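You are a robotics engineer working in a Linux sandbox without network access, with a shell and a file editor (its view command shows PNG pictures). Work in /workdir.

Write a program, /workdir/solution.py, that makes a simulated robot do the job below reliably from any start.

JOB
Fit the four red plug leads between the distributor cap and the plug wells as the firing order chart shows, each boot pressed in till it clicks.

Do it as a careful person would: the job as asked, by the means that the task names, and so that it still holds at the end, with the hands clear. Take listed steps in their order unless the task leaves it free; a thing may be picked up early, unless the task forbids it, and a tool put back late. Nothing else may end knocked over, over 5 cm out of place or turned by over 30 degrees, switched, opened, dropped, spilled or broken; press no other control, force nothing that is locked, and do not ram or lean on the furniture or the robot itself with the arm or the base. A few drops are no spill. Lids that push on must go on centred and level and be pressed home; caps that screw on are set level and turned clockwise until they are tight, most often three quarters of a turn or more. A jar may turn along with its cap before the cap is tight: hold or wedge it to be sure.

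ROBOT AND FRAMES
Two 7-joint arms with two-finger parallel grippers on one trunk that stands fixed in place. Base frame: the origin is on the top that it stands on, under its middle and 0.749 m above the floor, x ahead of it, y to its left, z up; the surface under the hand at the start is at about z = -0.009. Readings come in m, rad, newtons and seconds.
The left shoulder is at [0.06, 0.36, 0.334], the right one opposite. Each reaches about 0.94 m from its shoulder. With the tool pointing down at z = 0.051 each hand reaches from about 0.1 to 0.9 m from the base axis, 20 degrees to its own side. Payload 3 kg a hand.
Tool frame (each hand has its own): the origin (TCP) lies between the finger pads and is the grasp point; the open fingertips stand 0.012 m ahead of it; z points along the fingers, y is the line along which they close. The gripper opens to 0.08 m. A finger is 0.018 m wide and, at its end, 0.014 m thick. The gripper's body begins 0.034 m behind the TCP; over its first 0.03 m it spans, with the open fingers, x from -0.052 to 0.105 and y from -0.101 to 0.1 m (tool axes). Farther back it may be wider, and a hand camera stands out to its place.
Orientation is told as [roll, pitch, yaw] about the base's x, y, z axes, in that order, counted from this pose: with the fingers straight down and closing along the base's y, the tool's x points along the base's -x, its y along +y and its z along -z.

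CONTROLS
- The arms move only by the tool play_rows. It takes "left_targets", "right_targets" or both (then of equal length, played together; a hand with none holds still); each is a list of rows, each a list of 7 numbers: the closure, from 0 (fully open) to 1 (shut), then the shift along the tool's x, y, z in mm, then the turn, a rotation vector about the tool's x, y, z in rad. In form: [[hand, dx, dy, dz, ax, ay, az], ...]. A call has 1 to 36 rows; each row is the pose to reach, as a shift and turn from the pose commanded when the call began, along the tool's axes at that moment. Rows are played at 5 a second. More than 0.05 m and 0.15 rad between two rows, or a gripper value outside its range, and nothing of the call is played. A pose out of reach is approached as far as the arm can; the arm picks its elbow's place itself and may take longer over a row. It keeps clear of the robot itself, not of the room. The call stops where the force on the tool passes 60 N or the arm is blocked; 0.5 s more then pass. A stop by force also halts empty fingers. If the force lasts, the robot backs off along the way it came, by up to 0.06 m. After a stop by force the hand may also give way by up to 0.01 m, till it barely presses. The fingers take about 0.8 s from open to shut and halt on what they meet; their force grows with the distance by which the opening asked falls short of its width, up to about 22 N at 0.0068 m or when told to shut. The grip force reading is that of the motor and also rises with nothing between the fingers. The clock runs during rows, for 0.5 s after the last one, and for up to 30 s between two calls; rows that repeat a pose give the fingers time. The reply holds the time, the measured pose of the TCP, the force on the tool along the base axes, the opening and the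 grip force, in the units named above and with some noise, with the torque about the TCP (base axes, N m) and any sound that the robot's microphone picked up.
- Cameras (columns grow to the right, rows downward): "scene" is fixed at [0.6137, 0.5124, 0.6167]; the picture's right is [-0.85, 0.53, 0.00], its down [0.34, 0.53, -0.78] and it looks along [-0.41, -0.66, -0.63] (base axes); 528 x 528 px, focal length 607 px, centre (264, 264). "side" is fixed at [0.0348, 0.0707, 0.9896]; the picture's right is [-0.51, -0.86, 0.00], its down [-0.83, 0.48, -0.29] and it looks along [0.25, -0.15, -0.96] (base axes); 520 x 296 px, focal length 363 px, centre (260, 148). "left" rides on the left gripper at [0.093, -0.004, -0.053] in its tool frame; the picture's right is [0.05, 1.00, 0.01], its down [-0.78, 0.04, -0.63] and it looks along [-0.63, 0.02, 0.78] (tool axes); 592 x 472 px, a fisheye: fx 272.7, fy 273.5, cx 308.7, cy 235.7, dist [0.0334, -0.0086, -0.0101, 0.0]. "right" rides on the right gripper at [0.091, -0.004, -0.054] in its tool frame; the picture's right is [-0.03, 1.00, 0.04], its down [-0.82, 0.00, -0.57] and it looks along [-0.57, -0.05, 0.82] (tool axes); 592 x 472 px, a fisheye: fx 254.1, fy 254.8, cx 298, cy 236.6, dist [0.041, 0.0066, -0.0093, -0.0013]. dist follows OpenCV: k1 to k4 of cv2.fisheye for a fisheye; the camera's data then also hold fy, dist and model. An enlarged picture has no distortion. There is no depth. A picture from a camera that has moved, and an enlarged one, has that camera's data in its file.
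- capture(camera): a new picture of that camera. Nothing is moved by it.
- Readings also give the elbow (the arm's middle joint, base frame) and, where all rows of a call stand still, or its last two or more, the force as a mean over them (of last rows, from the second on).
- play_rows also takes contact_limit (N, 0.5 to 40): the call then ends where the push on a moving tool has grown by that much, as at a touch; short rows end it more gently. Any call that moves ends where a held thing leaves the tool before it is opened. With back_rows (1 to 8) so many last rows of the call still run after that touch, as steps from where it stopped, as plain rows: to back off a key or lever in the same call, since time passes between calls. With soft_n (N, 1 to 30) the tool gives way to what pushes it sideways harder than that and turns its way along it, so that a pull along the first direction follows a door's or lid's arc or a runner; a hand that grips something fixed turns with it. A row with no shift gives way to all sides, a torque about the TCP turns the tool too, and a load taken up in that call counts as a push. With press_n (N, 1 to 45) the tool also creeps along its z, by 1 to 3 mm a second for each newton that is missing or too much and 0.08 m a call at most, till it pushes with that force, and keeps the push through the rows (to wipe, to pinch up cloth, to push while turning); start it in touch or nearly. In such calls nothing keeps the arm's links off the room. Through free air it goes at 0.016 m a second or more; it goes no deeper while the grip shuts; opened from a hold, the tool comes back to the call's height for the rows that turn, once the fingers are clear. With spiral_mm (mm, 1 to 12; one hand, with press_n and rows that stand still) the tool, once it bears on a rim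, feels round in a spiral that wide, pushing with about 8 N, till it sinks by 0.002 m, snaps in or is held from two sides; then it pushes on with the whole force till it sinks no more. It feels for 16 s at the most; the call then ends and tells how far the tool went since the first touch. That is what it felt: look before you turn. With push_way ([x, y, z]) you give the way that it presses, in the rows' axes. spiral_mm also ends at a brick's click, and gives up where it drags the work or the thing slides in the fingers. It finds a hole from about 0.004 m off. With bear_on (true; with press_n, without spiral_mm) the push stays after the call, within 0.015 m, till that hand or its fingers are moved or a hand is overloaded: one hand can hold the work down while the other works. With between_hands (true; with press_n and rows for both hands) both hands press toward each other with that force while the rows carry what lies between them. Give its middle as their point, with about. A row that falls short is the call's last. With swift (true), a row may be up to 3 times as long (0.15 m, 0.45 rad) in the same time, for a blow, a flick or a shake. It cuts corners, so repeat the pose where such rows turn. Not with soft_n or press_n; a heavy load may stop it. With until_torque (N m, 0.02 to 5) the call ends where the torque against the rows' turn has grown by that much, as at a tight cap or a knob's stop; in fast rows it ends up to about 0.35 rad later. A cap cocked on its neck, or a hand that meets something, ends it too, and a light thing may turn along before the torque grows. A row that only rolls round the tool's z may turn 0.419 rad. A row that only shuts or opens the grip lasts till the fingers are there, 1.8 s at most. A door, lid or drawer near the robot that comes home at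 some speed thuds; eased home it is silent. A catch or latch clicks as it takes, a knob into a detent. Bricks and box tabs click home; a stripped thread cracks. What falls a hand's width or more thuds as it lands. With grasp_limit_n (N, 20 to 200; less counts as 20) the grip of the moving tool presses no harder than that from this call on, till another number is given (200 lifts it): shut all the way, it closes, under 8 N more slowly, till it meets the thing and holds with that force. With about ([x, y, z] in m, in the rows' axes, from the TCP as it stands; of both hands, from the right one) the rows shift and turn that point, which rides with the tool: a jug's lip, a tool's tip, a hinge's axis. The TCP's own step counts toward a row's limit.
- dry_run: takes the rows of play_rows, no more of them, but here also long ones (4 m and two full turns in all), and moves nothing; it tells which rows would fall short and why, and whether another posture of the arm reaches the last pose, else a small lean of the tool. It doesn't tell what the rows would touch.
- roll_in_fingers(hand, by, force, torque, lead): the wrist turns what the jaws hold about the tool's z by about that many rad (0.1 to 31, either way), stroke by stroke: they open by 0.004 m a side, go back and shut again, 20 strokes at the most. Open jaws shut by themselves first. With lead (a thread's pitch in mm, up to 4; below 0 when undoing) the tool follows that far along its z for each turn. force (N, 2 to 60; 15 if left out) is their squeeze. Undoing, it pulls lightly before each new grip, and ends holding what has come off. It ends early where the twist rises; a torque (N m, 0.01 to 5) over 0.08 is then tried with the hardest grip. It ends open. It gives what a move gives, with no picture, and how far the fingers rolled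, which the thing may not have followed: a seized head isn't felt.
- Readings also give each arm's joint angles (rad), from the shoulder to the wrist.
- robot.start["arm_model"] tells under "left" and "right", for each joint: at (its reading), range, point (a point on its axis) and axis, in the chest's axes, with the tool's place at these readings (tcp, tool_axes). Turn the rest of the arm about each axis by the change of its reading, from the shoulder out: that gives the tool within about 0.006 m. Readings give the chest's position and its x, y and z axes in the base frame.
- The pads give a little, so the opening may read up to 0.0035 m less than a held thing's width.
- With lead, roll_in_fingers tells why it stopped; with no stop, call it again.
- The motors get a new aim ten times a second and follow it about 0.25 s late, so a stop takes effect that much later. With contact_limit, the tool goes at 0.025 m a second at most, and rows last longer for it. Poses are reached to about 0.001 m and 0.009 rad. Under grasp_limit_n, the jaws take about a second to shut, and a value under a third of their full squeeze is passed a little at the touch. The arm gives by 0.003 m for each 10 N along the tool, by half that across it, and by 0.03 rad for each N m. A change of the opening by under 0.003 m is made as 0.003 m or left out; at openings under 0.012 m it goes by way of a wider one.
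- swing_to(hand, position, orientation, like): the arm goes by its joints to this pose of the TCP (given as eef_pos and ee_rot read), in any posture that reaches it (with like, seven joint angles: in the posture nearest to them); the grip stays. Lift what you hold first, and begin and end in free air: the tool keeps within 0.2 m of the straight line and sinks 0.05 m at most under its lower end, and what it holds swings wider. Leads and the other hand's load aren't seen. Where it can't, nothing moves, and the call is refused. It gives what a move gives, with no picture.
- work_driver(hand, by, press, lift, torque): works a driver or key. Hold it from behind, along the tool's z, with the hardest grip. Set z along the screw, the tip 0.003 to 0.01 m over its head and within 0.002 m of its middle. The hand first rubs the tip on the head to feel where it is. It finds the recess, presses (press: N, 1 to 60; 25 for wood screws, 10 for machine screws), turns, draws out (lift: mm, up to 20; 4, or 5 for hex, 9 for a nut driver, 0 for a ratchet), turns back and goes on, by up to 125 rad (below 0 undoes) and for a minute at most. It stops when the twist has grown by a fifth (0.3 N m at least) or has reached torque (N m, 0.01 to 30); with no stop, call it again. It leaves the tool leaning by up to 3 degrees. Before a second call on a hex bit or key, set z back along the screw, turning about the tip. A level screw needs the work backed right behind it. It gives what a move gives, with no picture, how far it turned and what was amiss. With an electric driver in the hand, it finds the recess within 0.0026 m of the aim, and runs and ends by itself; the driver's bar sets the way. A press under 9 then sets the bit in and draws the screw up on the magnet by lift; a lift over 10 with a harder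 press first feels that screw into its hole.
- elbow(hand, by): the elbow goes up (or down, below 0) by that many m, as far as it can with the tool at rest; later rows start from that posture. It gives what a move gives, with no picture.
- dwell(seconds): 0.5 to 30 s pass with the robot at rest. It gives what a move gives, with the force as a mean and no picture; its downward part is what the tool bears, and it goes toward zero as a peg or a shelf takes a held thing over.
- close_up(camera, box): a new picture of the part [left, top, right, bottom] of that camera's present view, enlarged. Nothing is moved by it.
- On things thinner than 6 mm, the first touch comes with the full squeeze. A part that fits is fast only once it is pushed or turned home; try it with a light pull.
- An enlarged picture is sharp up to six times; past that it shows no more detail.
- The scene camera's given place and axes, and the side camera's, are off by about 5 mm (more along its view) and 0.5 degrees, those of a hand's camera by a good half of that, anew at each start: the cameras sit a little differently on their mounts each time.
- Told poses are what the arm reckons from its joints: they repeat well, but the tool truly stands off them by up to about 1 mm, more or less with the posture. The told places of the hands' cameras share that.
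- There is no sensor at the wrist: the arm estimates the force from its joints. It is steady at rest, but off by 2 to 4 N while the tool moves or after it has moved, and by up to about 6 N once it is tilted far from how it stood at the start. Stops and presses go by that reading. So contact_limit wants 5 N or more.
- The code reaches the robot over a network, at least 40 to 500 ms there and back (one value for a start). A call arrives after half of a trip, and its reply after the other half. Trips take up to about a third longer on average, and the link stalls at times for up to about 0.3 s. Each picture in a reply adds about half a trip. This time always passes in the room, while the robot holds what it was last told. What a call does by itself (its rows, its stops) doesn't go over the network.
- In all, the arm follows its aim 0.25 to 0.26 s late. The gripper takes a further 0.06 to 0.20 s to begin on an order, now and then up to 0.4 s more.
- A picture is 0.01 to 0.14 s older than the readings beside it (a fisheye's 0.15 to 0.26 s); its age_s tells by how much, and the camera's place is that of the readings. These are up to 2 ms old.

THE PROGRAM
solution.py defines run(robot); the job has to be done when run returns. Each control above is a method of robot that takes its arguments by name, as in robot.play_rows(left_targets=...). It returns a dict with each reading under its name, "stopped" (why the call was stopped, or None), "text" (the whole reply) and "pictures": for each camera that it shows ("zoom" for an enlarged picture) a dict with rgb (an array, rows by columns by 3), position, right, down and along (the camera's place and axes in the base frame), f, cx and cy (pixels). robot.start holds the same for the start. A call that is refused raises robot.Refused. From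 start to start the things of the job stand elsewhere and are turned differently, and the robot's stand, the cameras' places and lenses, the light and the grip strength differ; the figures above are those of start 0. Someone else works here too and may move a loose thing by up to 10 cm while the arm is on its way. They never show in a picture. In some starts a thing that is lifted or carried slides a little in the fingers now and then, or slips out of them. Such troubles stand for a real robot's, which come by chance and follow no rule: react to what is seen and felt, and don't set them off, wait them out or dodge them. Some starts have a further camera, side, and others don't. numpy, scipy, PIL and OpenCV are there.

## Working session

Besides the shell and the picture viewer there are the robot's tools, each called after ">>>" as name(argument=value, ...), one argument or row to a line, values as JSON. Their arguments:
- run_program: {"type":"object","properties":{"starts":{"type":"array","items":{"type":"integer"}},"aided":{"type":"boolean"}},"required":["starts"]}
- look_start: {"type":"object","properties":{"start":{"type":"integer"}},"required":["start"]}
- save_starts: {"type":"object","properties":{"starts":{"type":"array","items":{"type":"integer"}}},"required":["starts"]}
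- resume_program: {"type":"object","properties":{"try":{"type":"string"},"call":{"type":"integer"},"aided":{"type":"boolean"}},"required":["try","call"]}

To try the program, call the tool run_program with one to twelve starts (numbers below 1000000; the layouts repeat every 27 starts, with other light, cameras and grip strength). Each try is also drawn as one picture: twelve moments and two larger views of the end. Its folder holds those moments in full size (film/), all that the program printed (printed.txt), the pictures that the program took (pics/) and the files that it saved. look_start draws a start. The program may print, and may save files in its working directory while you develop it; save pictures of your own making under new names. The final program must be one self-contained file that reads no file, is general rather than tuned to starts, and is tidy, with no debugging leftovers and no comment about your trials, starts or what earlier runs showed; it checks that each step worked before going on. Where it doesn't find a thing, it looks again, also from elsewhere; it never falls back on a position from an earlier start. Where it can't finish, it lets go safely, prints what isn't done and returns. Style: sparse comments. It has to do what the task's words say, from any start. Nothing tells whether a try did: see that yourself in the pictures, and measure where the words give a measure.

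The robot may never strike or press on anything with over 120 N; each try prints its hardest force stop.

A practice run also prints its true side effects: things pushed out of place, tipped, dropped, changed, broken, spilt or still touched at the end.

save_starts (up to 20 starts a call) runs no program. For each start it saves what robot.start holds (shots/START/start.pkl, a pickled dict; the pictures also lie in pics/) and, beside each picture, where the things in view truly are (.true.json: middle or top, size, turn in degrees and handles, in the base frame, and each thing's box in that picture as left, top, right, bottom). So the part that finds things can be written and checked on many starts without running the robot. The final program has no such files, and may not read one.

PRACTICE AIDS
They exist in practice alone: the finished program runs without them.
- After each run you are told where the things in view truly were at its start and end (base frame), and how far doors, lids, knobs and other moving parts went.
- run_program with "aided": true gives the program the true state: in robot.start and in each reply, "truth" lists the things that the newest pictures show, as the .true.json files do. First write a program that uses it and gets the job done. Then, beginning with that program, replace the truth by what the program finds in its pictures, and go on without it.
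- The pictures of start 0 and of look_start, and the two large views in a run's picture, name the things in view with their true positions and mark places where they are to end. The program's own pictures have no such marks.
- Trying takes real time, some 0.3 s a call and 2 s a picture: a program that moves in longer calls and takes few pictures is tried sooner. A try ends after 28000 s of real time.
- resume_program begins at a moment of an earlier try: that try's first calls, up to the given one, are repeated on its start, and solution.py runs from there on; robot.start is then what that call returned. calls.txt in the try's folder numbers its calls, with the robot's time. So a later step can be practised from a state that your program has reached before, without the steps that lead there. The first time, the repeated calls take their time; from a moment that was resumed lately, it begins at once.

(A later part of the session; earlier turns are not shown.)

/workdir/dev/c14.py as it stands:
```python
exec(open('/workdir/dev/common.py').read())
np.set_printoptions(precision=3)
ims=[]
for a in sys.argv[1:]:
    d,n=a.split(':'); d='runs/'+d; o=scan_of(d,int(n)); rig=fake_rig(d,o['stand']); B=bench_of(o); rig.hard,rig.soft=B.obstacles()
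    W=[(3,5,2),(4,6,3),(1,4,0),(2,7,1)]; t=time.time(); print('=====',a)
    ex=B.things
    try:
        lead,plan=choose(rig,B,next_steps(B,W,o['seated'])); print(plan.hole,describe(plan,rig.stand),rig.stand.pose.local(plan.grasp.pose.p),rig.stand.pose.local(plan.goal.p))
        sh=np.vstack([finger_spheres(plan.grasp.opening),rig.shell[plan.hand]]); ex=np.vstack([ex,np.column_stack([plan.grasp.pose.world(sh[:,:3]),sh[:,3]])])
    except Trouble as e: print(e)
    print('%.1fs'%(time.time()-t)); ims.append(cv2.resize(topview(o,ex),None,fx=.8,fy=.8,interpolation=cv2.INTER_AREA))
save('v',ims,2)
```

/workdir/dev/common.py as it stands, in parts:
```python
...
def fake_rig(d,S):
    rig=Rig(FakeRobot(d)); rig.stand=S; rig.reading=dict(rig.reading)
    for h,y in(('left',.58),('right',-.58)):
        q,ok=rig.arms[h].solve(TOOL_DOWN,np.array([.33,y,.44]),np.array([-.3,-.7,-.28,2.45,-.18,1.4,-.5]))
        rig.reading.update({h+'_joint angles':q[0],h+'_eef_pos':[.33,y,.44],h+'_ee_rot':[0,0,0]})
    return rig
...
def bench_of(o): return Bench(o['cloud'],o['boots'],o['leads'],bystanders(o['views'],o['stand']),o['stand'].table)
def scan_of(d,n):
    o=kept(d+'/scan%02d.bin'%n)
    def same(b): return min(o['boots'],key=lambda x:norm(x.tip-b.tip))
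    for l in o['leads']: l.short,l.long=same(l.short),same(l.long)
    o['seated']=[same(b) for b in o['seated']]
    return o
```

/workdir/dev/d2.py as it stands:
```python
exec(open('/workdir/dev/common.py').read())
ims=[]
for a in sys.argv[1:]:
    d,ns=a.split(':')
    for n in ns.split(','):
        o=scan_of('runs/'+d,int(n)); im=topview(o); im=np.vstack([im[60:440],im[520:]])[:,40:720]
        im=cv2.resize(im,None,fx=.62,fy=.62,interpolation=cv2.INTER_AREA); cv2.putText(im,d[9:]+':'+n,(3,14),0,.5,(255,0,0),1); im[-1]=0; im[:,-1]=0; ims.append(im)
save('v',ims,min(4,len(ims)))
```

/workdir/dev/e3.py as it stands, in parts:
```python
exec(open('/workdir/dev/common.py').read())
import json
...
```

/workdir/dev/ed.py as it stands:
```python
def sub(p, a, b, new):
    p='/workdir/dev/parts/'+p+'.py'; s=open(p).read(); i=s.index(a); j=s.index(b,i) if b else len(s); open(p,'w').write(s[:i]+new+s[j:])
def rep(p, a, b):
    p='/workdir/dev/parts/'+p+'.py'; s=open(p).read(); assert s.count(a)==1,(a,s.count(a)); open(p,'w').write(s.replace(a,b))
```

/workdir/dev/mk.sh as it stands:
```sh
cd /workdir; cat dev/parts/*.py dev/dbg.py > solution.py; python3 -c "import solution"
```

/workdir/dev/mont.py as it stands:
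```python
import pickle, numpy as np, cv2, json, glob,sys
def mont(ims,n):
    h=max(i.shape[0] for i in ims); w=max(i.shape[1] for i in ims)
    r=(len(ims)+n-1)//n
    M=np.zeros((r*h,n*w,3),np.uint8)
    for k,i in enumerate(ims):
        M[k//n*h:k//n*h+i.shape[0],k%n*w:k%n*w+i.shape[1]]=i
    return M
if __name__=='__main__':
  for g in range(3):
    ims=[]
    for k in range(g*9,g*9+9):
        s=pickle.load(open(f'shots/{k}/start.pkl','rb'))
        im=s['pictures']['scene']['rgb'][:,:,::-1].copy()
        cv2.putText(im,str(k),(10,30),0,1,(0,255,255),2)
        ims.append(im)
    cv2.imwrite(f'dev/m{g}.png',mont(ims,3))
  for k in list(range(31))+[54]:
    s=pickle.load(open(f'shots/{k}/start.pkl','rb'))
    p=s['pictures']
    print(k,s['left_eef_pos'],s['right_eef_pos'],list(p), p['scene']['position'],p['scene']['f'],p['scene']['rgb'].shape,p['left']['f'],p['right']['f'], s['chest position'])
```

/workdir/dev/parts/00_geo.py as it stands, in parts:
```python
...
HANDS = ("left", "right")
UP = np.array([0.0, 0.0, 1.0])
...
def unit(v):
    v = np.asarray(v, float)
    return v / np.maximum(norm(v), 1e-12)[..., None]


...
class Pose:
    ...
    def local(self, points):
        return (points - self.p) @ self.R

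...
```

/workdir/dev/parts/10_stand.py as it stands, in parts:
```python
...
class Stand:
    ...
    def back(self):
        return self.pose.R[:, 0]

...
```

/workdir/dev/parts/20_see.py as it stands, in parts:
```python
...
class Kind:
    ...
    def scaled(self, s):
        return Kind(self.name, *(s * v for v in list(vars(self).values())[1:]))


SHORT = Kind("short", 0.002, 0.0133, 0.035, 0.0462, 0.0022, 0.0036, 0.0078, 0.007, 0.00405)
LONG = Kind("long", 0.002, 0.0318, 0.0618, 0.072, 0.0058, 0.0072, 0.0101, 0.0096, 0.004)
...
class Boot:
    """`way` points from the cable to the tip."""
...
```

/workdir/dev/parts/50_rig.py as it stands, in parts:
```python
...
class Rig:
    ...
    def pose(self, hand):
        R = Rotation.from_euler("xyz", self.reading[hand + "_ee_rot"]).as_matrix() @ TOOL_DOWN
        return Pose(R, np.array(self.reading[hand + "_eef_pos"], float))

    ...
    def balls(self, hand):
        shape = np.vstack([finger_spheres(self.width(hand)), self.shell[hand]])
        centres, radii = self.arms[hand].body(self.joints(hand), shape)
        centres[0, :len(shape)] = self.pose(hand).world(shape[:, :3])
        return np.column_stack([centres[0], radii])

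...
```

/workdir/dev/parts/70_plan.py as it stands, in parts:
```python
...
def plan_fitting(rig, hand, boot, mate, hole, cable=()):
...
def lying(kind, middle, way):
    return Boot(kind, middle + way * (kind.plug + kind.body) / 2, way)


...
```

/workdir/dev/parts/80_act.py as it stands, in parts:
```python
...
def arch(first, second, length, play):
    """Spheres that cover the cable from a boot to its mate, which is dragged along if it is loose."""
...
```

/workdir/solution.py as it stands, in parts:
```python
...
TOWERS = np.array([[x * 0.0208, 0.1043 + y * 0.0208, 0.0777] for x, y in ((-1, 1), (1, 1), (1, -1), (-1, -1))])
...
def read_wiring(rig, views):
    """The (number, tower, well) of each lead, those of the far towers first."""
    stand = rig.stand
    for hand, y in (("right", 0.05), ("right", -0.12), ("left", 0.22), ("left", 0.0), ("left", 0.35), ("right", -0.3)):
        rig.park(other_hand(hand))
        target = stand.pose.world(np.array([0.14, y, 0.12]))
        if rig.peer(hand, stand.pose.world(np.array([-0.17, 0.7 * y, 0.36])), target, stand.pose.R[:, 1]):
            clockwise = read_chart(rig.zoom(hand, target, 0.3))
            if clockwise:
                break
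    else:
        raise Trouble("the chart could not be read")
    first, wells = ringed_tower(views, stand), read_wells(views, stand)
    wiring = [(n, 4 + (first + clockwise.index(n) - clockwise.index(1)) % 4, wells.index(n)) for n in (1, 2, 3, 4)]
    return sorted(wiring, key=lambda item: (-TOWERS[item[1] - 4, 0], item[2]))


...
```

```bash
cd /workdir; sed -i "s/o\['seated'\]));/o['seated']),0);/" dev/c14.py; python3 dev/c14.py 020_start10:8 020_start10:2 020_start1:0 020_start1:9 020_start20:9 020_start0:6 017_start26:4 2>&1 | cut -c1-100 | grep -v "^  plan\|^  shift" | head -70
```

```text
===== 020_start10:8
   place [-0.2    0.27   0.008] short 0.0 25.0
   place [-0.08   0.3    0.008] short 1.0 25.0
   place [-0.26   0.39   0.008] short 2.6 25.0
   place [-0.14   0.39   0.008] short 2.9 25.0
   place [-0.14   0.09   0.008] long 7.5 15.8
   place [-0.14   0.21   0.008] short 1.8 25.0
   place [-0.2    0.36   0.008] short 1.6 25.0
   place [-0.14   0.3    0.008] short 0.5 25.0
   place [-0.08   0.36   0.008] short 2.8 24.5
   place [-0.24   0.33   0.008] short 0.7 25.0
   place [-0.26   0.12   0.008] long 17.9 25.0
   place [-0.08   0.24   0.008] short 5.4 25.0
   place [-0.16   0.06   0.008] long 9.7 7.1
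   place [-0.16   0.06   0.008] long 9.7 7.4
None l c20.5 g1.8 sl90 ro-1 sk50 az-101 [-0.226 -0.202  0.013] [-0.256 -0.371  0.017]
21.8s
===== 020_start10:2
   place [-0.1    0.27   0.008] short 0.0 25.0
   place [-0.24   0.3    0.008] short 2.3 25.0
   place [-0.18   0.06   0.008] short 3.9 25.0
   place [-0.14   0.39   0.008] short 3.8 25.0
   place [-0.18   0.21   0.008] short 4.4 25.0
   place [-0.26   0.39   0.008] short 4.7 25.0
   place [-0.24  -0.     0.008] short 5.0 25.0
   place [-0.16   0.3    0.008] short 1.0 25.0
   place [-0.08   0.12   0.008] short 11.4 25.0
   place [-0.08   0.36   0.008] short 2.8 14.7
   place [-0.08   0.33   0.008] short 1.8 16.2
   place [-0.2    0.36   0.008] short 3.2 19.1
   place [-0.26   0.12   0.008] short 12.0 25.0
   place [-0.1    0.33   0.008] short 2.2 14.5
   place [-0.18   0.27   0.008] short 0.0 25.0
   place [-0.08   0.36   0.008] short 2.1 25.0
   place [-0.26   0.39   0.008] short 2.9 17.5
   place [-0.08   0.27   0.008] short 0.2 25.0
   place [-0.18   0.39   0.008] short 3.1 25.0
   place [-0.24   0.33   0.008] short 1.3 25.0
   place [-0.16   0.09   0.008] long 9.9 25.0
   place [-0.16   0.18   0.008] short 4.8 25.0
   place [-0.14   0.33   0.008] short 0.9 25.0
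   place [-0.14   0.24   0.008] short 0.2 25.0
   place [-0.24   0.39   0.008] short 3.1 25.0
   place [-0.12   0.39   0.008] short 3.1 25.0
   place [-0.26   0.21   0.008] short 15.4 25.0
   place [-0.18   0.33   0.008] short 1.0 21.6
   place [-0.2    0.3    0.008] short 0.0 25.0
   place [-0.08   0.27   0.008] short 0.4 25.0
   place [-0.1    0.39   0.008] short 2.8 25.0
   place [-0.26   0.39   0.008] short 2.6 25.0
   place [-0.18   0.39   0.008] short 2.7 25.0
   place [-0.16   0.09   0.008] long 11.4 25.0
   place [-0.14   0.33   0.008] short 0.8 25.0
   place [-0.14   0.27   0.008] short 0.4 25.0
   place [-0.08   0.33   0.008] short 1.5 25.0
   place [-0.24   0.33   0.008] short 0.7 25.0
   place [-0.26   0.18   0.008] short 16.5 25.0
   place [-0.18   0.21   0.008] short 9.1 25.0
   place [-0.16   0.3    0.008] short 0.1 25.0
   place [-0.12   0.3    0.008] short 0.2 25.0
6 r c9.5 g2.9 sl64 ro2 sk28 az28 [-0.143  0.042  0.016] [0.014 0.081 0.096]
65.8s
===== 020_start1:0
5 r c3.6 g0.9 sl64 ro0 sk0 az36 [-0.086  0.277  0.015] [0.016 0.122 0.095]
5.4s
===== 020_start1:9
4 l c4.0 g0.7 sl50 ro1 sk15 az-70 [-0.138  0.225  0.015] [-0.023  0.132  0.095]
4.2s
===== 020_start20:9
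4 r c2.7 g0.1 sl50 ro8 sk0 az-70 [-0.133  0.179  0.022] [-0.024  0.144  0.105]
```

```bash
cd /workdir; cat > dev/e4.py <<'E'
exec(open('/workdir/dev/common.py').read())
def dbg(*a): pass
wells={5:2,6:3,4:0,7:1}
for a in sys.argv[1:]:
    d='runs/'+a; o=scan_of(d,0); S=o['stand']; rig=fake_rig(d,S); B=bench_of(o)
    ks,kl=SHORT.scaled(S.scale),LONG.scaled(S.scale)
    def home(h): k=ks if h>3 else kl; return Boot(k,S.holes[h]-k.plug*UP,-UP,1.,h)
    print(a,S.pose.p[:2].round(2),round(np.degrees(np.arctan2(S.back[1],S.back[0]))),[tuple((S.pose.local(l.short.middle)[:2]*100).astype(int).tolist()) for l in B.leads])
    for order in ((5,6,4,7),(6,5,7,4)):
        out=[]
        for i,t in enumerate(order):
            hard=[B.things]+[home(h).balls() for u in order[:i] for h in (u,wells[u])]
            rig.hard=np.vstack(hard); rig.soft=np.vstack([np.zeros((0,4))]+[arch(home(u),home(wells[u]),.39,0) for u in order[:i]])
            c=[]
            for l in B.leads:
                ps=[p for h in HANDS for p in [plan_fitting(rig,h,l.short,l.long,t,l.line)] if p]
                p=min(ps,key=lambda p:p.cost) if ps else None
                c.append('%s%-2d'%(p.hand[0],p.cost) if p else '-- ')
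            rig.hard=np.vstack(hard+[home(t).balls()])
            u=S.pose.R@unit(np.array([-.4,-.9,0])); m=S.holes[t]+.3*u; m[2]=S.table+.035
            b=lying(kl,m,unit(u-UP)); cab=arch(home(t),replace(b,hole=0),.39,0)[:,:3]
            rig.soft=np.vstack([rig.soft])
            ps=[p for h in HANDS for p in [plan_fitting(rig,h,b,home(t),wells[t],cab)] if p]
            p=min(ps,key=lambda p:p.cost) if ps else None
            out.append('t%d: %s w %s'%(t,' '.join(c),'%s%-2d'%(p.hand[0],p.cost) if p else '-- '))
        print('   ',' | '.join(out),flush=True)
E
(python3 dev/e4.py 020_start10 020_start1 020_start0 017_start24 > /tmp/a.txt 2>&1 &) ; timeout 560 python3 dev/e4.py 014_start21 020_start26 020_start20 014_start22 > /tmp/b.txt 2>&1; sleep 15; cat /tmp/a.txt /tmp/b.txt
```

```text
020_start10 [0.42 0.23] -6 [(-14, 4), (-8, 23), (-17, 21), (-26, 23)]
    t5: l5  l3  l5  --  w r2  | t6: r6  --  --  --  w l2  | t4: l6  l3  l7  --  w r3  | t7: r9  --  r28 --  w l4 
    t6: l6  l3  l5  --  w l2  | t5: l5  l3  l5  --  w r4  | t7: l6  l3  l9  --  w r4  | t4: l11 l4  l8  --  w r6 
020_start1 [0.43 0.06] 2 [(-8, 15), (-19, 18), (-8, 28), (-22, 30)]
    t5: --  r3  r3  --  w l2  | t6: --  r3  r3  --  w l2  | t4: --  r3  r3  --  w l3  | t7: --  r4  r4  --  w r3 
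    t6: --  r3  r3  --  w l2  | t5: --  l4  l5  --  w l3  | t7: --  r3  r3  --  w r3  | t4: --  l3  l4  --  w r3 
020_start0 [ 0.4  -0.14] -9 [(-18, 20), (-13, 15), (-5, 31), (-23, 30)]
    t5: l2  l3  l2  l2  w r12 | t6: l2  l3  l2  l2  w r19 | t4: l2  l3  l2  l2  w l7  | t7: l2  l3  l2  l2  w r14
    t6: l2  l3  l2  l2  w r16 | t5: l2  l3  l2  l2  w r13 | t7: l2  l3  l2  l2  w r17 | t4: l2  l3  l2  l2  w -- 
017_start24 [0.4  0.08] 13 [(-6, 27), (-13, 21), (-27, 15), (-17, 22)]
    t5: r5  r4  r4  r5  w l2  | t6: r5  r3  r3  r4  w l2  | t4: r6  r4  r4  r4  w r2  | t7: r6  r4  r4  r4  w r3 
014_start21 [0.44 0.16] -5 [(-14, 11), (-20, 11), (-18, 25), (-7, 31)]
    t5: l7  l4  r7  l2  w r2  | t6: --  r5  r11 l9  w l2  | t4: r6  l4  r6  l2  w r2  | t7: r15 r5  r17 --  w r3 
    t6: r7  l4  r6  l2  w l2  | t5: l6  l4  l6  l2  w r2  | t7: r6  l5  r5  l3  w r3  | t4: l9  l4  l12 l2  w l3 
020_start26 [ 0.38 -0.09] 32 [(-10, 19), (-17, 30), (-22, 12), (-14, 20)]
    t5: r5  --  r5  r3  w r3  | t6: r5  --  r5  r3  w r2  | t4: r5  --  l3  r3  w l3  | t7: r8  --  r5  r4  w r7 
    t6: r5  --  r5  r3  w r2  | t5: l9  --  r5  r4  w r4  | t7: r5  --  r4  r3  w r13 | t4: r19 --  r5  r4  w -- 
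020_start20 [ 0.42 -0.  ] -3 [(-15, 14), (-23, 20), (-7, 14), (-17, 32)]
    t5: l3  l3  --  l4  w l3  | t6: l3  l2  --  l4  w l4  | t4: l3  r3  --  l4  w r3  | t7: r5  l3  --  r5  w l3 
    t6: l3  l3  --  l4  w l3  | t5: l3  l3  --  l4  w r3  | t7: l3  r2  --  r4  w l3  | t4: l3  r3  --  l4  w r3 
014_start22 [0.33 0.04] 30 [(-13, 19), (-17, 30), (-16, 19), (-11, 30)]
    t5: r6  r6  --  --  w l1  | t6: r6  r8  --  --  w l1  | t4: r6  r9  --  --  w l2  | t7: --  r6  --  --  w l2 
    t6: r6  r6  --  --  w l1  | t5: r7  r6  --  --  w l3  | t7: r6  r7  --  --  w l2  | t4: --  --  --  --  w l2 
```

```bash
cd /workdir; grep -n "TOWERS =" -A2 dev/parts/10_stand.py; python3 dev/sum.py 020_start0 | cut -c1-220; python3 dev/d2.py 020_start0:0,1,2,3,4,6,9,10
```

```text
16:TOWERS = np.array([[x * 0.0208, 0.1043 + y * 0.0208, 0.0777] for x, y in ((-1, 1), (1, 1), (1, -1), (-1, -1))])
17-
18-
== 020_start0
0) llllssss -- --* -- -- | h5 s (-5,31,0) l c2.2 g0.3 sl50 ro0 sk0 az-17 #55 P21!
1) llllsss 5-* -- --* -- | h- l (-13,-10,1) l c6.3 g2.6 sl90 ro-1 sk50 az-147 #103
2) llllsss 5- --*(0.365) --* --*(0.354) | h2 l (-25,-5,1) l c4.1 g1.4 sl50 ro-3 sk-28 az-22 #143 H1(.01,0mm,0°) H2(.36,-12mm,-2°) T:the boot cannot be brought upright over 
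3) llllsss 5- --* --* --* | h2 l (-25,-5,2) l c4.4 g2.3 sl50 ro1 sk-15 az-17 #193 H1(.30,-4mm,0°) RG P21!
4) lllsss 52 -- -- -- | h- l (-13,-8,2) l c7.4 g0.6 sl52 ro19 sk0 az-158 #253
5) lllsss 52 --* --* -- | h- l (-18,-10,2) l c6.5 g2.5 sl96 ro0 sk-10 az78 #297
6) lllsss 52 -- -- -- | h6 s (2,-19,6) l c4.4 g1.2 sl64 ro-8 sk0 az0 #339 P21!
7) lllss 52 6- -- -- | h3 l (-12,12,2) l c6.6 g1.3 sl50 ro-16 sk-28 az-12 #404 H1(.23,-3mm,2°) RG H1(.21,-4mm,-1°) RG H2(.20,8mm,0°) P T:the boot slipped out of the fingers
8) lllss 52 6- -- -- | h- l (-6,19,2) r c10.7 g3.9 sl32 ro0 sk-18 az-168 #484 T:something pulled at the right hand
9) lllss 52 -- -- 6- | h- l (-3,18,4) r c8.3 g3.7 sl48 ro-13 sk20 az108 #525 T:something pulled at the right hand
10) lllss 52 6- -- -- | h3 l (-7,16,3) l c6.5 g2.8 sl57 ro-19 sk-28 az-12 #567 T:the fingers did not close on the lead
11) lllss 52 6- -- -- | h- l (-8,14,2) r c6.5 g1.2 sl110 ro7 sk25 az-57 #612
12) lllss 52 6- -- -- | h- l (-8,14,2) r c6.0 g1.2 sl110 ro10 sk25 az-60 #655
13) lllss 52 6- -- -- | h- l (-8,14,2) r c6.4 g1.2 sl110 ro10 sk25 az-57 #698
14) lllss 52 6- -- -- | h- l (-8,14,2) r c5.9 g1.2 sl110 ro11 sk25 az-68 #740 T:a move was stopped (right hand): the hel
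15) lllss 52 6- -- -- | h- l (-7,15,2) r c8.0 g3.5 sl110 ro-13 sk50 az-68 #785
16) lllss 52 6- -- -- | h3 l (-8,14,2) l c7.4 g3.6 sl50 ro-27 sk-28 az-12 #828 T:the fingers did not close on the lead
17) lllss 52 6- -- -- | h- l (-7,12,1) r c10.6 g3.5 sl110 ro10 sk-50 az-57 #871 T:the fingers did not close on the lead
18) lllss 52 6- -- -- | h- l (-7,14,1) r c8.8 g4.0 sl106 ro14 sk27 az-57 #906 T:the fingers did not close on the lead
19) lllss 52 6- -- -- | h- l (-7,12,1) l c8.2 g3.4 sl59 ro-19 sk-43 az123 #942 T:something pulled at the left hand
20) lllss 52 -- -- 6- | h- l (-1,17,10) r c6.2 g1.7 sl89 ro0 sk-5 az112 #986 T:something pulled at the right hand
21) lllss 52 -- -- 6- | h- l (-3,16,16) r c6.4 g1.7 sl104 ro0 sk-22 az-65 #1022 T:something pulled at the right hand
22) lllss 52 6- -- --
cpu 467 rssMB 585
```

View /workdir/dev/v.png

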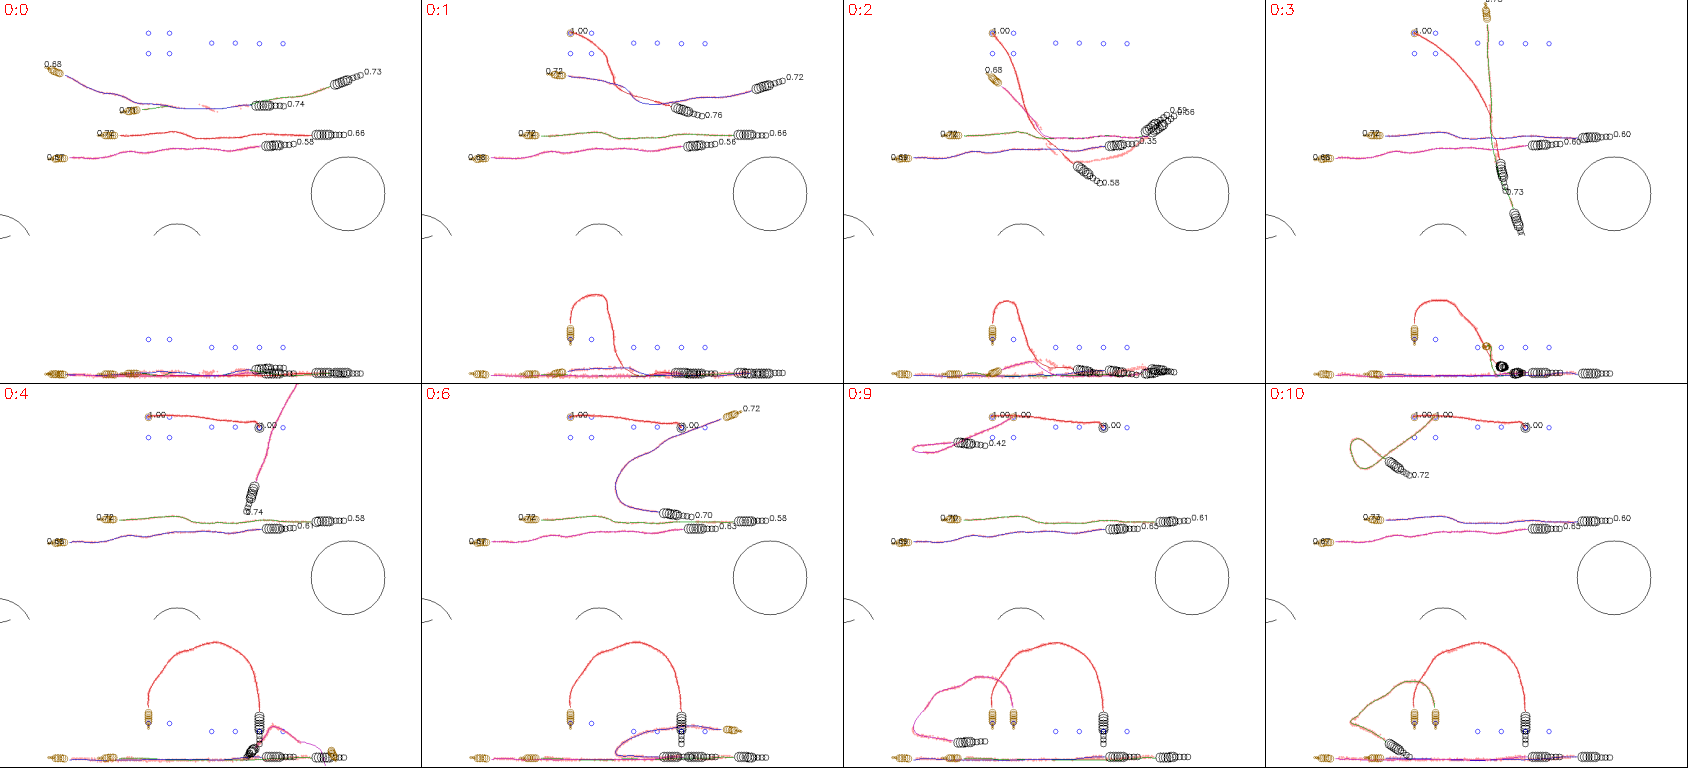

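```bash
cd /workdir; cat > /tmp/p.py <<'E'
exec(open('dev/ed.py').read())
rep('60_survey','''    """The (number, tower, well) of each lead, those of the far towers first."""''','''    """The (number, tower, well) of each lead, in an order that keeps the fitted ones out of the hands' way."""''')
rep('60_survey','''    return sorted(wiring, key=lambda item: (-TOWERS[item[1] - 4, 0], item[2]))''','''    far_side = [2, 1 if stand.pose.p[1] < 0.12 else -1, 0]
    return sorted(wiring, key=lambda item: -TOWERS[item[1] - 4] @ far_side)''')
E
python3 /tmp/p.py; sh dev/mk.sh; python3 -c "import ast;ast.parse(open('solution.py').read())"; rm -rf runs/012* runs/015* runs/016* runs/018* runs/019*; df -h . | tail -1
```

```text
/dev/vda        252G  6.3G   75G   8% /
```

>>> run_program(
  starts=[37,53,44,57,36,48],
  aided=true,
)

```text
start 37: the program ran to its end; ended at 1441 s after 770 calls; force stops 0; side effects: none; picture: runs/021_start37/film.png
truly, at the start (base frame, m): plug lead middle [0.178, 0.276, -0.001]; short lead boot middle [0.18, 0.493, 0.002], turned -1.0 degrees; long lead boot middle [0.175, 0.045, 0.004], turned -1.0 degrees; plug lead middle [0.247, 0.254, -0.001]; short lead boot middle [0.27, 0.47, 0.002], turned -6.0 degrees; long lead boot middle [0.221, 0.025, 0.004], turned -6.0 degrees; plug lead middle [0.287, 0.082, 0.002]; short lead boot middle [0.287, 0.297, 0.003], turned 173.0 degrees; long lead boot middle [0.358, -0.131, 0.005], turned 31.0 degrees; plug lead middle [0.339, 0.265, -0.001]; short lead boot middle [0.369, 0.481, 0.002], turned -6.0 degrees; long lead boot middle [0.302, 0.038, 0.004], turned -7.0 degrees; firing order chart middle [0.626, 0.11, 0.137], turned -96.0 degrees; shimmed tappet middle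 [0.433, -0.124, 0.007], turned -42.0 degrees; shimmed tappet middle [0.353, -0.167, 0.007], turned -100.0 degrees; camshaft middle [0.339, -0.254, 0.032], turned 174.0 degrees
truly, at the end (base frame, m): plug lead middle [0.421, 0.291, 0.192]; short lead boot middle [0.416, 0.36, 0.084], turned -53.0 degrees; long lead boot middle [0.423, 0.23, 0.061], turned 169.0 degrees; plug lead middle [0.421, 0.246, 0.19]; short lead boot middle [0.412, 0.318, 0.084], turned -52.0 degrees; long lead boot middle [0.418, 0.181, 0.06], turned 167.0 degrees; plug lead middle [0.434, 0.245, 0.183]; short lead boot middle [0.458, 0.355, 0.084], turned -130.0 degrees; long lead boot middle [0.413, 0.133, 0.06], turned -34.0 degrees; plug lead middle [0.435, 0.196, 0.183]; short lead boot middle [0.453, 0.313, 0.085], turned -41.0 degrees; long lead boot middle [0.407, 0.084, 0.061], turned -134.0 degrees; cam bearing cap middle [0.279, -0.675, 0.004], turned -92.0 degrees; cylinder head leaflet middle [0.592, -0.508, 0.127], turned -96.0 degrees
Looking again: the lead was lost while lifting it.
Looking again: the fingers did not close on the lead.
Looking again: the fingers did not close on the lead.
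All four leads are fitted.

start 53: the program ran to its end; ended at 2658 s after 1471 calls; force stops 0; side effects: none; picture: runs/021_start53/film.png
truly, at the start (base frame, m): plug lead middle [0.253, -0.274, -0.005]; short lead boot middle [0.124, -0.099, -0.002], turned 36.0 degrees; long lead boot middle [0.389, -0.46, 0.0], turned 36.0 degrees; plug lead middle [0.19, -0.098, -0.005]; short lead boot middle [0.07, 0.083, -0.002], turned 33.0 degrees; long lead boot middle [0.317, -0.291, 0.0], turned 33.0 degrees; plug lead middle [0.269, -0.176, -0.005]; short lead boot middle [0.152, 0.008, -0.002], turned 33.0 degrees; long lead boot middle [0.393, -0.37, 0.0], turned 33.0 degrees; plug lead middle [0.321, -0.146, -0.005]; short lead boot middle [0.189, 0.026, -0.002], turned 37.0 degrees; long lead boot middle [0.46, -0.33, 0.0], turned 37.0 degrees; firing order chart middle [0.508, 0.076, 0.12], turned -65.0 degrees; shimmed tappet middle [0.431, -0.558, 0.003], turned -49.0 degrees; shimmed tappet middle [0.477, -0.5, 0.003], turned -6.0 degrees; shimmed tappet middle [0.544, -0.392, 0.003], turned -50.0 degrees
truly, at the end (base frame, m): plug lead middle [0.415, -0.107, 0.176]; short lead boot middle [0.356, -0.004, 0.08], turned 58.0 degrees; long lead boot middle [0.461, -0.212, 0.056], turned 120.0 degrees; plug lead middle [0.365, -0.083, 0.188]; short lead boot middle [0.32, -0.025, 0.08], turned -81.0 degrees; long lead boot middle [0.409, -0.13, 0.056], turned -48.0 degrees; plug lead middle [0.349, -0.043, 0.186]; short lead boot middle [0.297, 0.01, 0.08], turned 58.0 degrees; long lead boot middle [0.383, -0.088, 0.057], turned -151.0 degrees; plug lead middle [0.424, -0.043, 0.136]; short lead boot middle [0.334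, 0.032, 0.08], turned 99.0 degrees; long lead boot middle [0.435, -0.171, 0.056], turned -172.0 degrees; shimmed tappet middle [0.431, -0.558, 0.003], turned -49.0 degrees
Looking again: the boot cannot be brought upright over its hole.
Looking again: the cameras could not be brought over the bench.
Looking again: the cameras could not be brought over the bench.
Looking again: something pulled at the right hand.
Looking again: the boot cannot be brought upright over its hole.
Looking again: a move was stopped (left hand): the held thing left the tool.
Looking again: the boot cannot be brought upright over its hole.
Looking again: the lead was lost while lifting it.
Looking again: the boot cannot be brought upright over its hole.
Looking again: a move was stopped (right hand): the held thing left the tool.
Looking again: the boot cannot be brought upright over its hole.
Looking again: the boot cannot be brought upright over its hole.
Looking again: a pose was out of reach.
All four leads are fitted.

start 44: the program ran to its end; ended at 2026 s after 980 calls; force stops 0; side effects: none; picture: runs/021_start44/film.png
truly, at the start (base frame, m): plug lead middle [0.145, -0.081, 0.003]; short lead boot middle [0.068, 0.124, 0.005], turned 20.0 degrees; long lead boot middle [0.226, -0.298, 0.008], turned 20.0 degrees; plug lead middle [0.216, -0.01, 0.003]; short lead boot middle [0.171, 0.204, 0.005], turned 12.0 degrees; long lead boot middle [0.263, -0.237, 0.008], turned 12.0 degrees; plug lead middle [0.278, -0.091, 0.003]; short lead boot middle [0.237, 0.124, 0.005], turned 11.0 degrees; long lead boot middle [0.322, -0.319, 0.008], turned 11.0 degrees; plug lead middle [0.31, 0.05, 0.003]; short lead boot middle [0.261, 0.263, 0.005],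 turned 13.0 degrees; long lead boot middle [0.361, -0.177, 0.008], turned 13.0 degrees; firing order chart middle [0.572, 0.096, 0.131], turned -71.0 degrees; shimmed tappet middle [0.52, -0.326, 0.011], turned -79.0 degrees; shimmed tappet middle [0.409, -0.377, 0.011], turned -97.0 degrees; camshaft middle [0.46, -0.465, 0.036], turned -168.0 degrees
truly, at the end (base frame, m): plug lead middle [0.373, 0.035, 0.198]; short lead boot middle [0.351, 0.106, 0.091], turned 62.0 degrees; long lead boot middle [0.401, -0.028, 0.066], turned 50.0 degrees; plug lead middle [0.412, -0.007, 0.186]; short lead boot middle [0.395, 0.114, 0.091], turned 55.0 degrees; long lead boot middle [0.422, -0.128, 0.066], turned 156.0 degrees; plug lead middle [0.37, 0.083, 0.198]; short lead boot middle [0.343, 0.149, 0.091], turned 66.0 degrees; long lead boot middle [0.391, 0.021, 0.066], turned 64.0 degrees; plug lead middle [0.409, 0.039, 0.188]; short lead boot middle [0.385, 0.157, 0.091], turned 55.0 degrees; long lead boot middle [0.412, -0.078, 0.066], turned -148.0 degrees; camshaft middle [0.46, -0.465, 0.036], turned -168.0 degrees
Looking again: the fingers did not close on the lead.
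Looking again: the fingers did not close on the lead.
Looking again: the fingers did not close on the lead.
Looking again: the boot cannot be brought upright over its hole.
Looking again: the fingers did not close on the lead.
Looking again: the fingers did not close on the lead.
Looking again: the fingers did not close on the lead.
All four leads are fitted.

start 57: the program ran to its end; ended at 1166 s after 607 calls; force stops 1, the hardest at 60 N; side effects: none; picture: runs/021_start57/film.png
truly, at the start (base frame, m): plug lead middle [0.162, -0.103, 0.003]; short lead boot middle [0.137, 0.116, 0.005], turned 6.0 degrees; long lead boot middle [0.187, -0.335, 0.008], turned 6.0 degrees; plug lead middle [0.239, 0.092, 0.005]; short lead boot middle [0.247, 0.311, 0.005], turned 0.0 degrees; long lead boot middle [0.194, -0.136, 0.008], turned -27.0 degrees; plug lead middle [0.237, -0.062, 0.003]; short lead boot middle [0.189, 0.152, 0.005], turned 13.0 degrees; long lead boot middle [0.287, -0.289, 0.008], turned 12.0 degrees; plug lead middle [0.31, -0.086, 0.003]; short lead boot middle [0.268, 0.13, 0.005], turned 11.0 degrees; long lead boot middle [0.353, -0.315, 0.008], turned 11.0 degrees; firing order chart middle [0.616, 0.0, 0.134], turned -83.0 degrees; shimmed tappet middle [0.515, -0.326, 0.01], turned -67.0 degrees; shimmed tappet middle [0.474, -0.372, 0.01], turned -93.0 degrees; shimmed tappet middle [0.405, -0.389, 0.01], turned -94.0 degrees
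truly, at the end (base frame, m): plug lead middle [0.367, 0.074, 0.202]; short lead boot middle [0.336, 0.136, 0.094], turned 100.0 degrees; long lead boot middle [0.392, 0.008, 0.068], turned -95.0 degrees; plug lead middle [0.409, 0.028, 0.189]; short lead boot middle [0.38, 0.147, 0.094], turned 47.0 degrees; long lead boot middle [0.419, -0.094, 0.068], turned -130.0 degrees; plug lead middle [0.413, -0.028, 0.188]; short lead boot middle [0.391, 0.103, 0.094], turned 59.0 degrees; long lead boot middle [0.432, -0.145, 0.068], turned 139.0 degrees; plug lead middle [0.373, 0.019, 0.201]; short lead boot middle [0.347, 0.092, 0.094], turned 15.0 degrees; long lead boot middle [0.406, -0.043, 0.068], turned 126.0 degrees
All four leads are fitted.

start 36: the program ran to its end; ended at 1073 s after 628 calls; force stops 0; side effects: none; picture: runs/021_start36/film.png
truly, at the start (base frame, m): plug lead middle [0.177, 0.082, -0.004]; short lead boot middle [0.167, 0.301, -0.002], turned 2.0 degrees; long lead boot middle [0.187, -0.15, 0.001], turned 2.0 degrees; plug lead middle [0.218, 0.105, -0.002]; short lead boot middle [0.216, 0.324, -0.002], turned -2.0 degrees; long lead boot middle [0.227, -0.128, 0.001], turned -176.0 degrees; plug lead middle [0.259, -0.014, -0.004]; short lead boot middle [0.278, 0.205, -0.002], turned -5.0 degrees; long lead boot middle [0.239, -0.245, 0.001], turned -4.0 degrees; plug lead middle [0.334, 0.091, -0.004]; short lead boot middle [0.333, 0.31, -0.002], turned 0.0 degrees; long lead boot middle [0.334, -0.142, 0.001], turned 0.0 degrees; firing order chart middle [0.633, -0.001, 0.123], turned -91.0 degrees; shimmed tappet middle [0.536, -0.324, 0.003], turned -108.0 degrees; shimmed tappet middle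 [0.495, -0.37, 0.003], turned -56.0 degrees
truly, at the end (base frame, m): plug lead middle [0.418, 0.033, 0.193]; short lead boot middle [0.4, 0.107, 0.085], turned 55.0 degrees; long lead boot middle [0.434, -0.033, 0.06], turned 163.0 degrees; plug lead middle [0.413, 0.081, 0.194]; short lead boot middle [0.396, 0.152, 0.085], turned 153.0 degrees; long lead boot middle [0.429, 0.018, 0.06], turned 27.0 degrees; plug lead middle [0.444, -0.017, 0.179]; short lead boot middle [0.444, 0.11, 0.085], turned 55.0 degrees; long lead boot middle [0.442, -0.136, 0.06], turned 134.0 degrees; plug lead middle [0.447, 0.032, 0.183]; short lead boot middle [0.441, 0.155, 0.085], turned -41.0 degrees; long lead boot middle [0.438, -0.084, 0.06], turned -165.0 degrees; camshaft middle [0.438, -0.473, 0.028], turned -175.0 degrees
Looking again: the cameras could not be brought over the bench.
All four leads are fitted.

start 48: the program ran to its end; ended at 1084 s after 577 calls; force stops 1, the hardest at 60 N; side effects: none; picture: runs/021_start48/film.png
truly, at the start (base frame, m): plug lead middle [0.194, 0.077, 0.003]; short lead boot middle [0.245, 0.29, 0.006], turned -13.0 degrees; long lead boot middle [0.14, -0.15, 0.008], turned -13.0 degrees; plug lead middle [0.257, 0.212, 0.003]; short lead boot middle [0.275, 0.431, 0.006], turned -5.0 degrees; long lead boot middle [0.237, -0.02, 0.008], turned -5.0 degrees; plug lead middle [0.324, 0.071, 0.003]; short lead boot middle [0.307, 0.29, 0.006], turned 4.0 degrees; long lead boot middle [0.342, -0.162, 0.008], turned 5.0 degrees; plug lead middle [0.371, 0.263, 0.003]; short lead boot middle [0.39, 0.482, 0.006], turned -5.0 degrees; long lead boot middle [0.355, 0.03, 0.008], turned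 -3.0 degrees; firing order chart middle [0.671, 0.193, 0.125], turned -87.0 degrees; shimmed tappet middle [0.476, -0.191, 0.011], turned -110.0 degrees
truly, at the end (base frame, m): plug lead middle [0.437, 0.171, 0.202]; short lead boot middle [0.424, 0.249, 0.094], turned -38.0 degrees; long lead boot middle [0.435, 0.102, 0.069], turned -179.0 degrees; plug lead middle [0.456, 0.168, 0.189]; short lead boot middle [0.473, 0.291, 0.094], turned -9.0 degrees; long lead boot middle [0.43, 0.05, 0.069], turned 169.0 degrees; plug lead middle [0.435, 0.214, 0.201]; short lead boot middle [0.428, 0.295, 0.094], turned -52.0 degrees; long lead boot middle [0.439, 0.155, 0.069], turned 170.0 degrees; plug lead middle [0.453, 0.119, 0.189]; short lead boot middle [0.469, 0.245, 0.094], turned -41.0 degrees; long lead boot middle [0.426, -0.002, 0.069], turned -75.0 degrees
All four leads are fitted.
```

```bash
cd /workdir; python3 dev/sum.py 021_start53 021_start44 021_start37 | cut -c1-200 | sed 's/llllssss\|llllsss\|lllsss\|lllss\|llss//'
```

```text
== 021_start53
0)  -- -- -- -- | h5 s (-10,19,0) r c5.5 g2.3 sl64 ro1 sk28 az45 #57 H1(.26,5mm,-3°) H2(.39,6mm,-1°) P33!
1)  5- -- -- -- | h2 l (-5,-14,3) r c4.6 g1.0 sl50 ro-36 sk0 az22 #112 P39!
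2)  52 -- -- -- | h6 s (-22,12,0) r c5.2 g1.2 sl57 ro0 sk15 az0 #174 P33!
3)  52 6- -- --* | h3 l (-13,-16,3) r c2.6 g1.1 sl50 ro29 sk-28 az17 #240 H1(.55,5mm,4°) RG H1(.58,7mm,-1°) RG P39!
4)  52 63 -- -- | h- s (-14,20,0) r c10.7 g5.4 sl107 ro-2 sk-24 az-93 #303
5)  52 63 -- -- | h4 s (-8,27,0) r c4.1 g1.2 sl57 ro0 sk0 az0 #344 P27!
6) lls 52 63 -- 4- | h0 l (-11,-15,3) l c3.1 g0.4 sl57 ro0 sk0 az12 #406 T:the boot cannot be brought upright over 
7) lls 52 63 4- -- | h0 l (-12,-15,3) l c11.5 g1.8 sl50 ro-20 sk0 az45 #463 P50! T:the cameras could not be brought over th T:the cameras could not be brought over th
10) ls 52(0.38) 63 40 -- | h- s (-17,30,0) l c10.3 g4.9 sl78 ro0 sk0 az85 #544
11) ls 52(0.376) 63 40 -- | h7 s (-7,36,0) r c3.8 g1.0 sl64 ro0 sk0 az-6 #598 P39!
12) l 52 63 40 7- | h1 l (-13,-22,2) r c7.9 g0.3 sl50 ro25 sk0 az12 #665 ref ref T:something pulled at the right hand
13) l 52(0.374) 63 40 7- | h1 l (-15,-23,2) r c8.5 g0.3 sl50 ro26 sk0 az-12 #721 T:the boot cannot be brought upright over 
14) l 52(0.378) 63 40 7- | h- l (-14,-23,2) l c8.8 g1.2 sl52 ro-18 sk0 az-102 #786 T:a move was stopped (left hand): the held
15) l 52(0.381) 63 40 7- | h- l (-14,-22,3) r c10.5 g1.7 sl88 ro0 sk4 az60 #824
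16) l 52(0.373) 63 40 7- | h1 l (-18,-22,2) r c7.4 g0.3 sl50 ro27 sk0 az12 #863 ref ref T:the boot cannot be brought upright over 
17) l 52 63 40 7- | h- l (-17,-22,2) l c9.7 g1.2 sl52 ro18 sk0 az-143 #929
18) l 52(0.376) 63 40 7- | h1 l (-21,-19,2) r c8.8 g0.3 sl50 ro26 sk0 az12 #968 T:the lead was lost while lifting it
19) l 52(0.381) 63 40 7- | h- l (-20,-19,3) r c10.8 g1.9 sl90 ro17 sk3 az73 #1002 ref
20) l 52 63 40 7- | h1 l (-5,-25,2) r c11.1 g0.2 sl50 ro-13 sk0 az12 #1043 H2(.31,-1mm,-7°) T:the boot cannot be brought upright over 
21) l 52 63 40 7- | h1 l (-5,-24,2) r c11.2 g1.7 sl50 ro25 sk0 az12 #1101 T:a move was stopped (right hand): the hel
22) l 52(0.381) 63 40 7- | h1 l (-4,-25,2) r c21.2 g3.9 sl50 ro-29 sk-15 az-12 #1180 H2(.35,-1mm,-6°) T:the boot cannot be brought upright over 
23) l 52 63 40 7- | h1 l (-6,-24,2) r c20.6 g4.5 sl50 ro13 sk0 az12 #1242 T:the boot cannot be brought upright over 
24) l 52(0.381) 63 40 7- | h- l (-6,-24,3) r c14.8 g1.7 sl87 ro0 sk-1 az-139 #1310 ref
25) l 52(0.375) 63 40 7- | h1 l (-24,-7,2) r c13.5 g1.4 sl50 ro-13 sk0 az-12 #1363 T:a pose was out of reach
26) l 52(0.38) 63 40 7- | h1 l (-24,-7,2) r c21.4 g3.2 sl50 ro-5 sk-15 az-12 #1403 P39!
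27)  52 63 40 71
cpu 1541 rssMB 573
== 021_start44
0)  -- -- -- -- | h5 s (-7,25,0) r c4.7 g1.0 sl64 ro0 sk0 az22 #55 P27!
1)  5- -- -- -- | h2 l (-6,-15,3) l c3.4 g1.0 sl50 ro-25 sk-15 az57 #106 RG H1(.07,-1mm,0°) H1(.55,2mm,-7°) P45!
2)  52 -- -- -- | h6 s (-17,22,0) r c3.4 g1.0 sl64 ro0 sk0 az22 #164 P27!
3)  52 6- --* -- | h3 l (-12,-17,3) l c3.0 g0.5 sl57 ro0 sk0 az70 #221 P45!
4)  52 63 -- -- | h4 s (-13,12,0) r c4.5 g1.9 sl64 ro0 sk-28 az28 #275 T:the fingers did not close on the lead
5)  52 63 -- -- | h4 s (-12,12,0) l c6.9 g2.6 sl64 ro0 sk-28 az22 #313 T:the fingers did not close on the lead
6)  52 63 -- -- | h4 s (-12,12,0) r c8.3 g5.0 sl64 ro0 sk-28 az28 #348 T:the fingers did not close on the lead
7)  52 63 -- -- | h- s (-12,12,0) r c8.0 g3.3 sl83 ro0 sk0 az91 #389
8)  52 63 -- -- | h4 s (-18,18,0) r c3.6 g1.0 sl64 ro0 sk0 az28 #436 P33!
9) lls 52 63 4- -- | h0 l (-9,-16,3) r c4.0 g1.2 sl50 ro8 sk-28 az6 #490 H1(.04,0mm,0°) H2(.38,3mm,-8°) T:the boot cannot be brought upright over 
10) lls 52 63 4- -- | h0 l (-10,-16,3) l c6.0 g1.8 sl50 ro6 sk-28 az-22 #563 H1(.03,3mm,-1°) H2(.57,4mm,-3°) P45!
11) ls 52 63 40 -- | h- s (-29,16,0) l c10.0 g4.9 sl91 ro0 sk-6 az-89 #637
12) ls 52 63 40 -- | h7 s (-21,17,0) r c4.3 g1.9 sl64 ro0 sk-15 az28 #690 P33!
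13) l 52 63 40 7- | h1 l (-12,-18,3) r c4.3 g1.6 sl50 ro40 sk-28 az6 #749 T:the fingers did not close on the lead
14) l 52 63 40 7- | h1 l (-12,-18,4) r c6.6 g3.9 sl50 ro40 sk-28 az0 #786 T:the fingers did not close on the lead
15) l 52 63 40 7- | h- l (-12,-18,4) l c5.7 g1.9 sl90 ro14 sk-8 az-118 #829
16) l 52 63 40 7- | h1 l (-17,-19,3) r c5.2 g2.4 sl50 ro25 sk28 az6 #868 T:the fingers did not close on the lead
17) l 52 63 40 7- | h1 l (-16,-20,3) r c9.8 g2.1 sl57 ro26 sk0 az0 #906 P39!
18)  52 63 40 71
cpu 353 rssMB 537
== 021_start37
0)  -- -- -- -- | h6 s (-8,24,0) l c3.8 g1.2 sl57 ro0 sk15 az-57 #56 P21!
1)  6- -- -- -- | h3 l (-6,-18,4) l c2.8 g0.1 sl50 ro8 sk0 az70 #108 P33!
2)  63 -- -- -- | h5 s (-14,4,0) l c6.1 g2.3 sl64 ro2 sk28 az-57 #162 H1(.26,3mm,0°) H2(.57,4mm,0°) P21!
3)  63 5- -- -- | h2 l (-5,-16,3) l c4.2 g1.5 sl57 ro-22 sk-15 az-6 #225 RG H1(.40,-2mm,-5°) RG P27!
4)  63 52 -- -- | h- s (-17,21,0) l c6.1 g1.4 sl128 ro0 sk25 az-96 #292
5)  63 52 -- -- | h7 s (-8,27,0) l c3.6 g0.8 sl50 ro0 sk15 az-70 #332 P21!
6) lls 63 52 7- -- | h1 l (-15,-15,4) r c4.5 g0.1 sl50 ro-7 sk0 az12 #389 T:the lead was lost while lifting it
7) lls 63 52 7- -- | h1 l (-16,-16,4) r c6.6 g1.4 sl50 ro0 sk0 az12 #431 P27!
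8) ls 63 52 71 -- | h- s (-27,23,0) l c8.0 g2.4 sl128 ro1 sk50 az-96 #493 T:the fingers did not close on the lead
9) ls 63 52 71 -- | h- s (-27,23,0) l c10.7 g5.1 sl128 ro2 sk50 az-94 #532 T:the fingers did not close on the lead
10) ls 63 52 71 -- | h- s (-27,23,0) r c11.9 g6.9 sl90 ro0 sk28 az92 #571
11) ls 63 52 71 -- | h- s (-30,26,0) l c5.9 g0.6 sl128 ro0 sk0 az-71 #611
12) ls 63 52 71 -- | h4 s (-13,36,0) l c2.7 g0.3 sl50 ro0 sk0 az-70 #653 H1(.27,0mm,5°) P33!
13) l 63 52 71 4- | h0 l (-17,-8,4) r c4.5 g0.3 sl50 ro14 sk0 az12 #707 P21!
14)  63 52 71 40
cpu 254 rssMB 533
```

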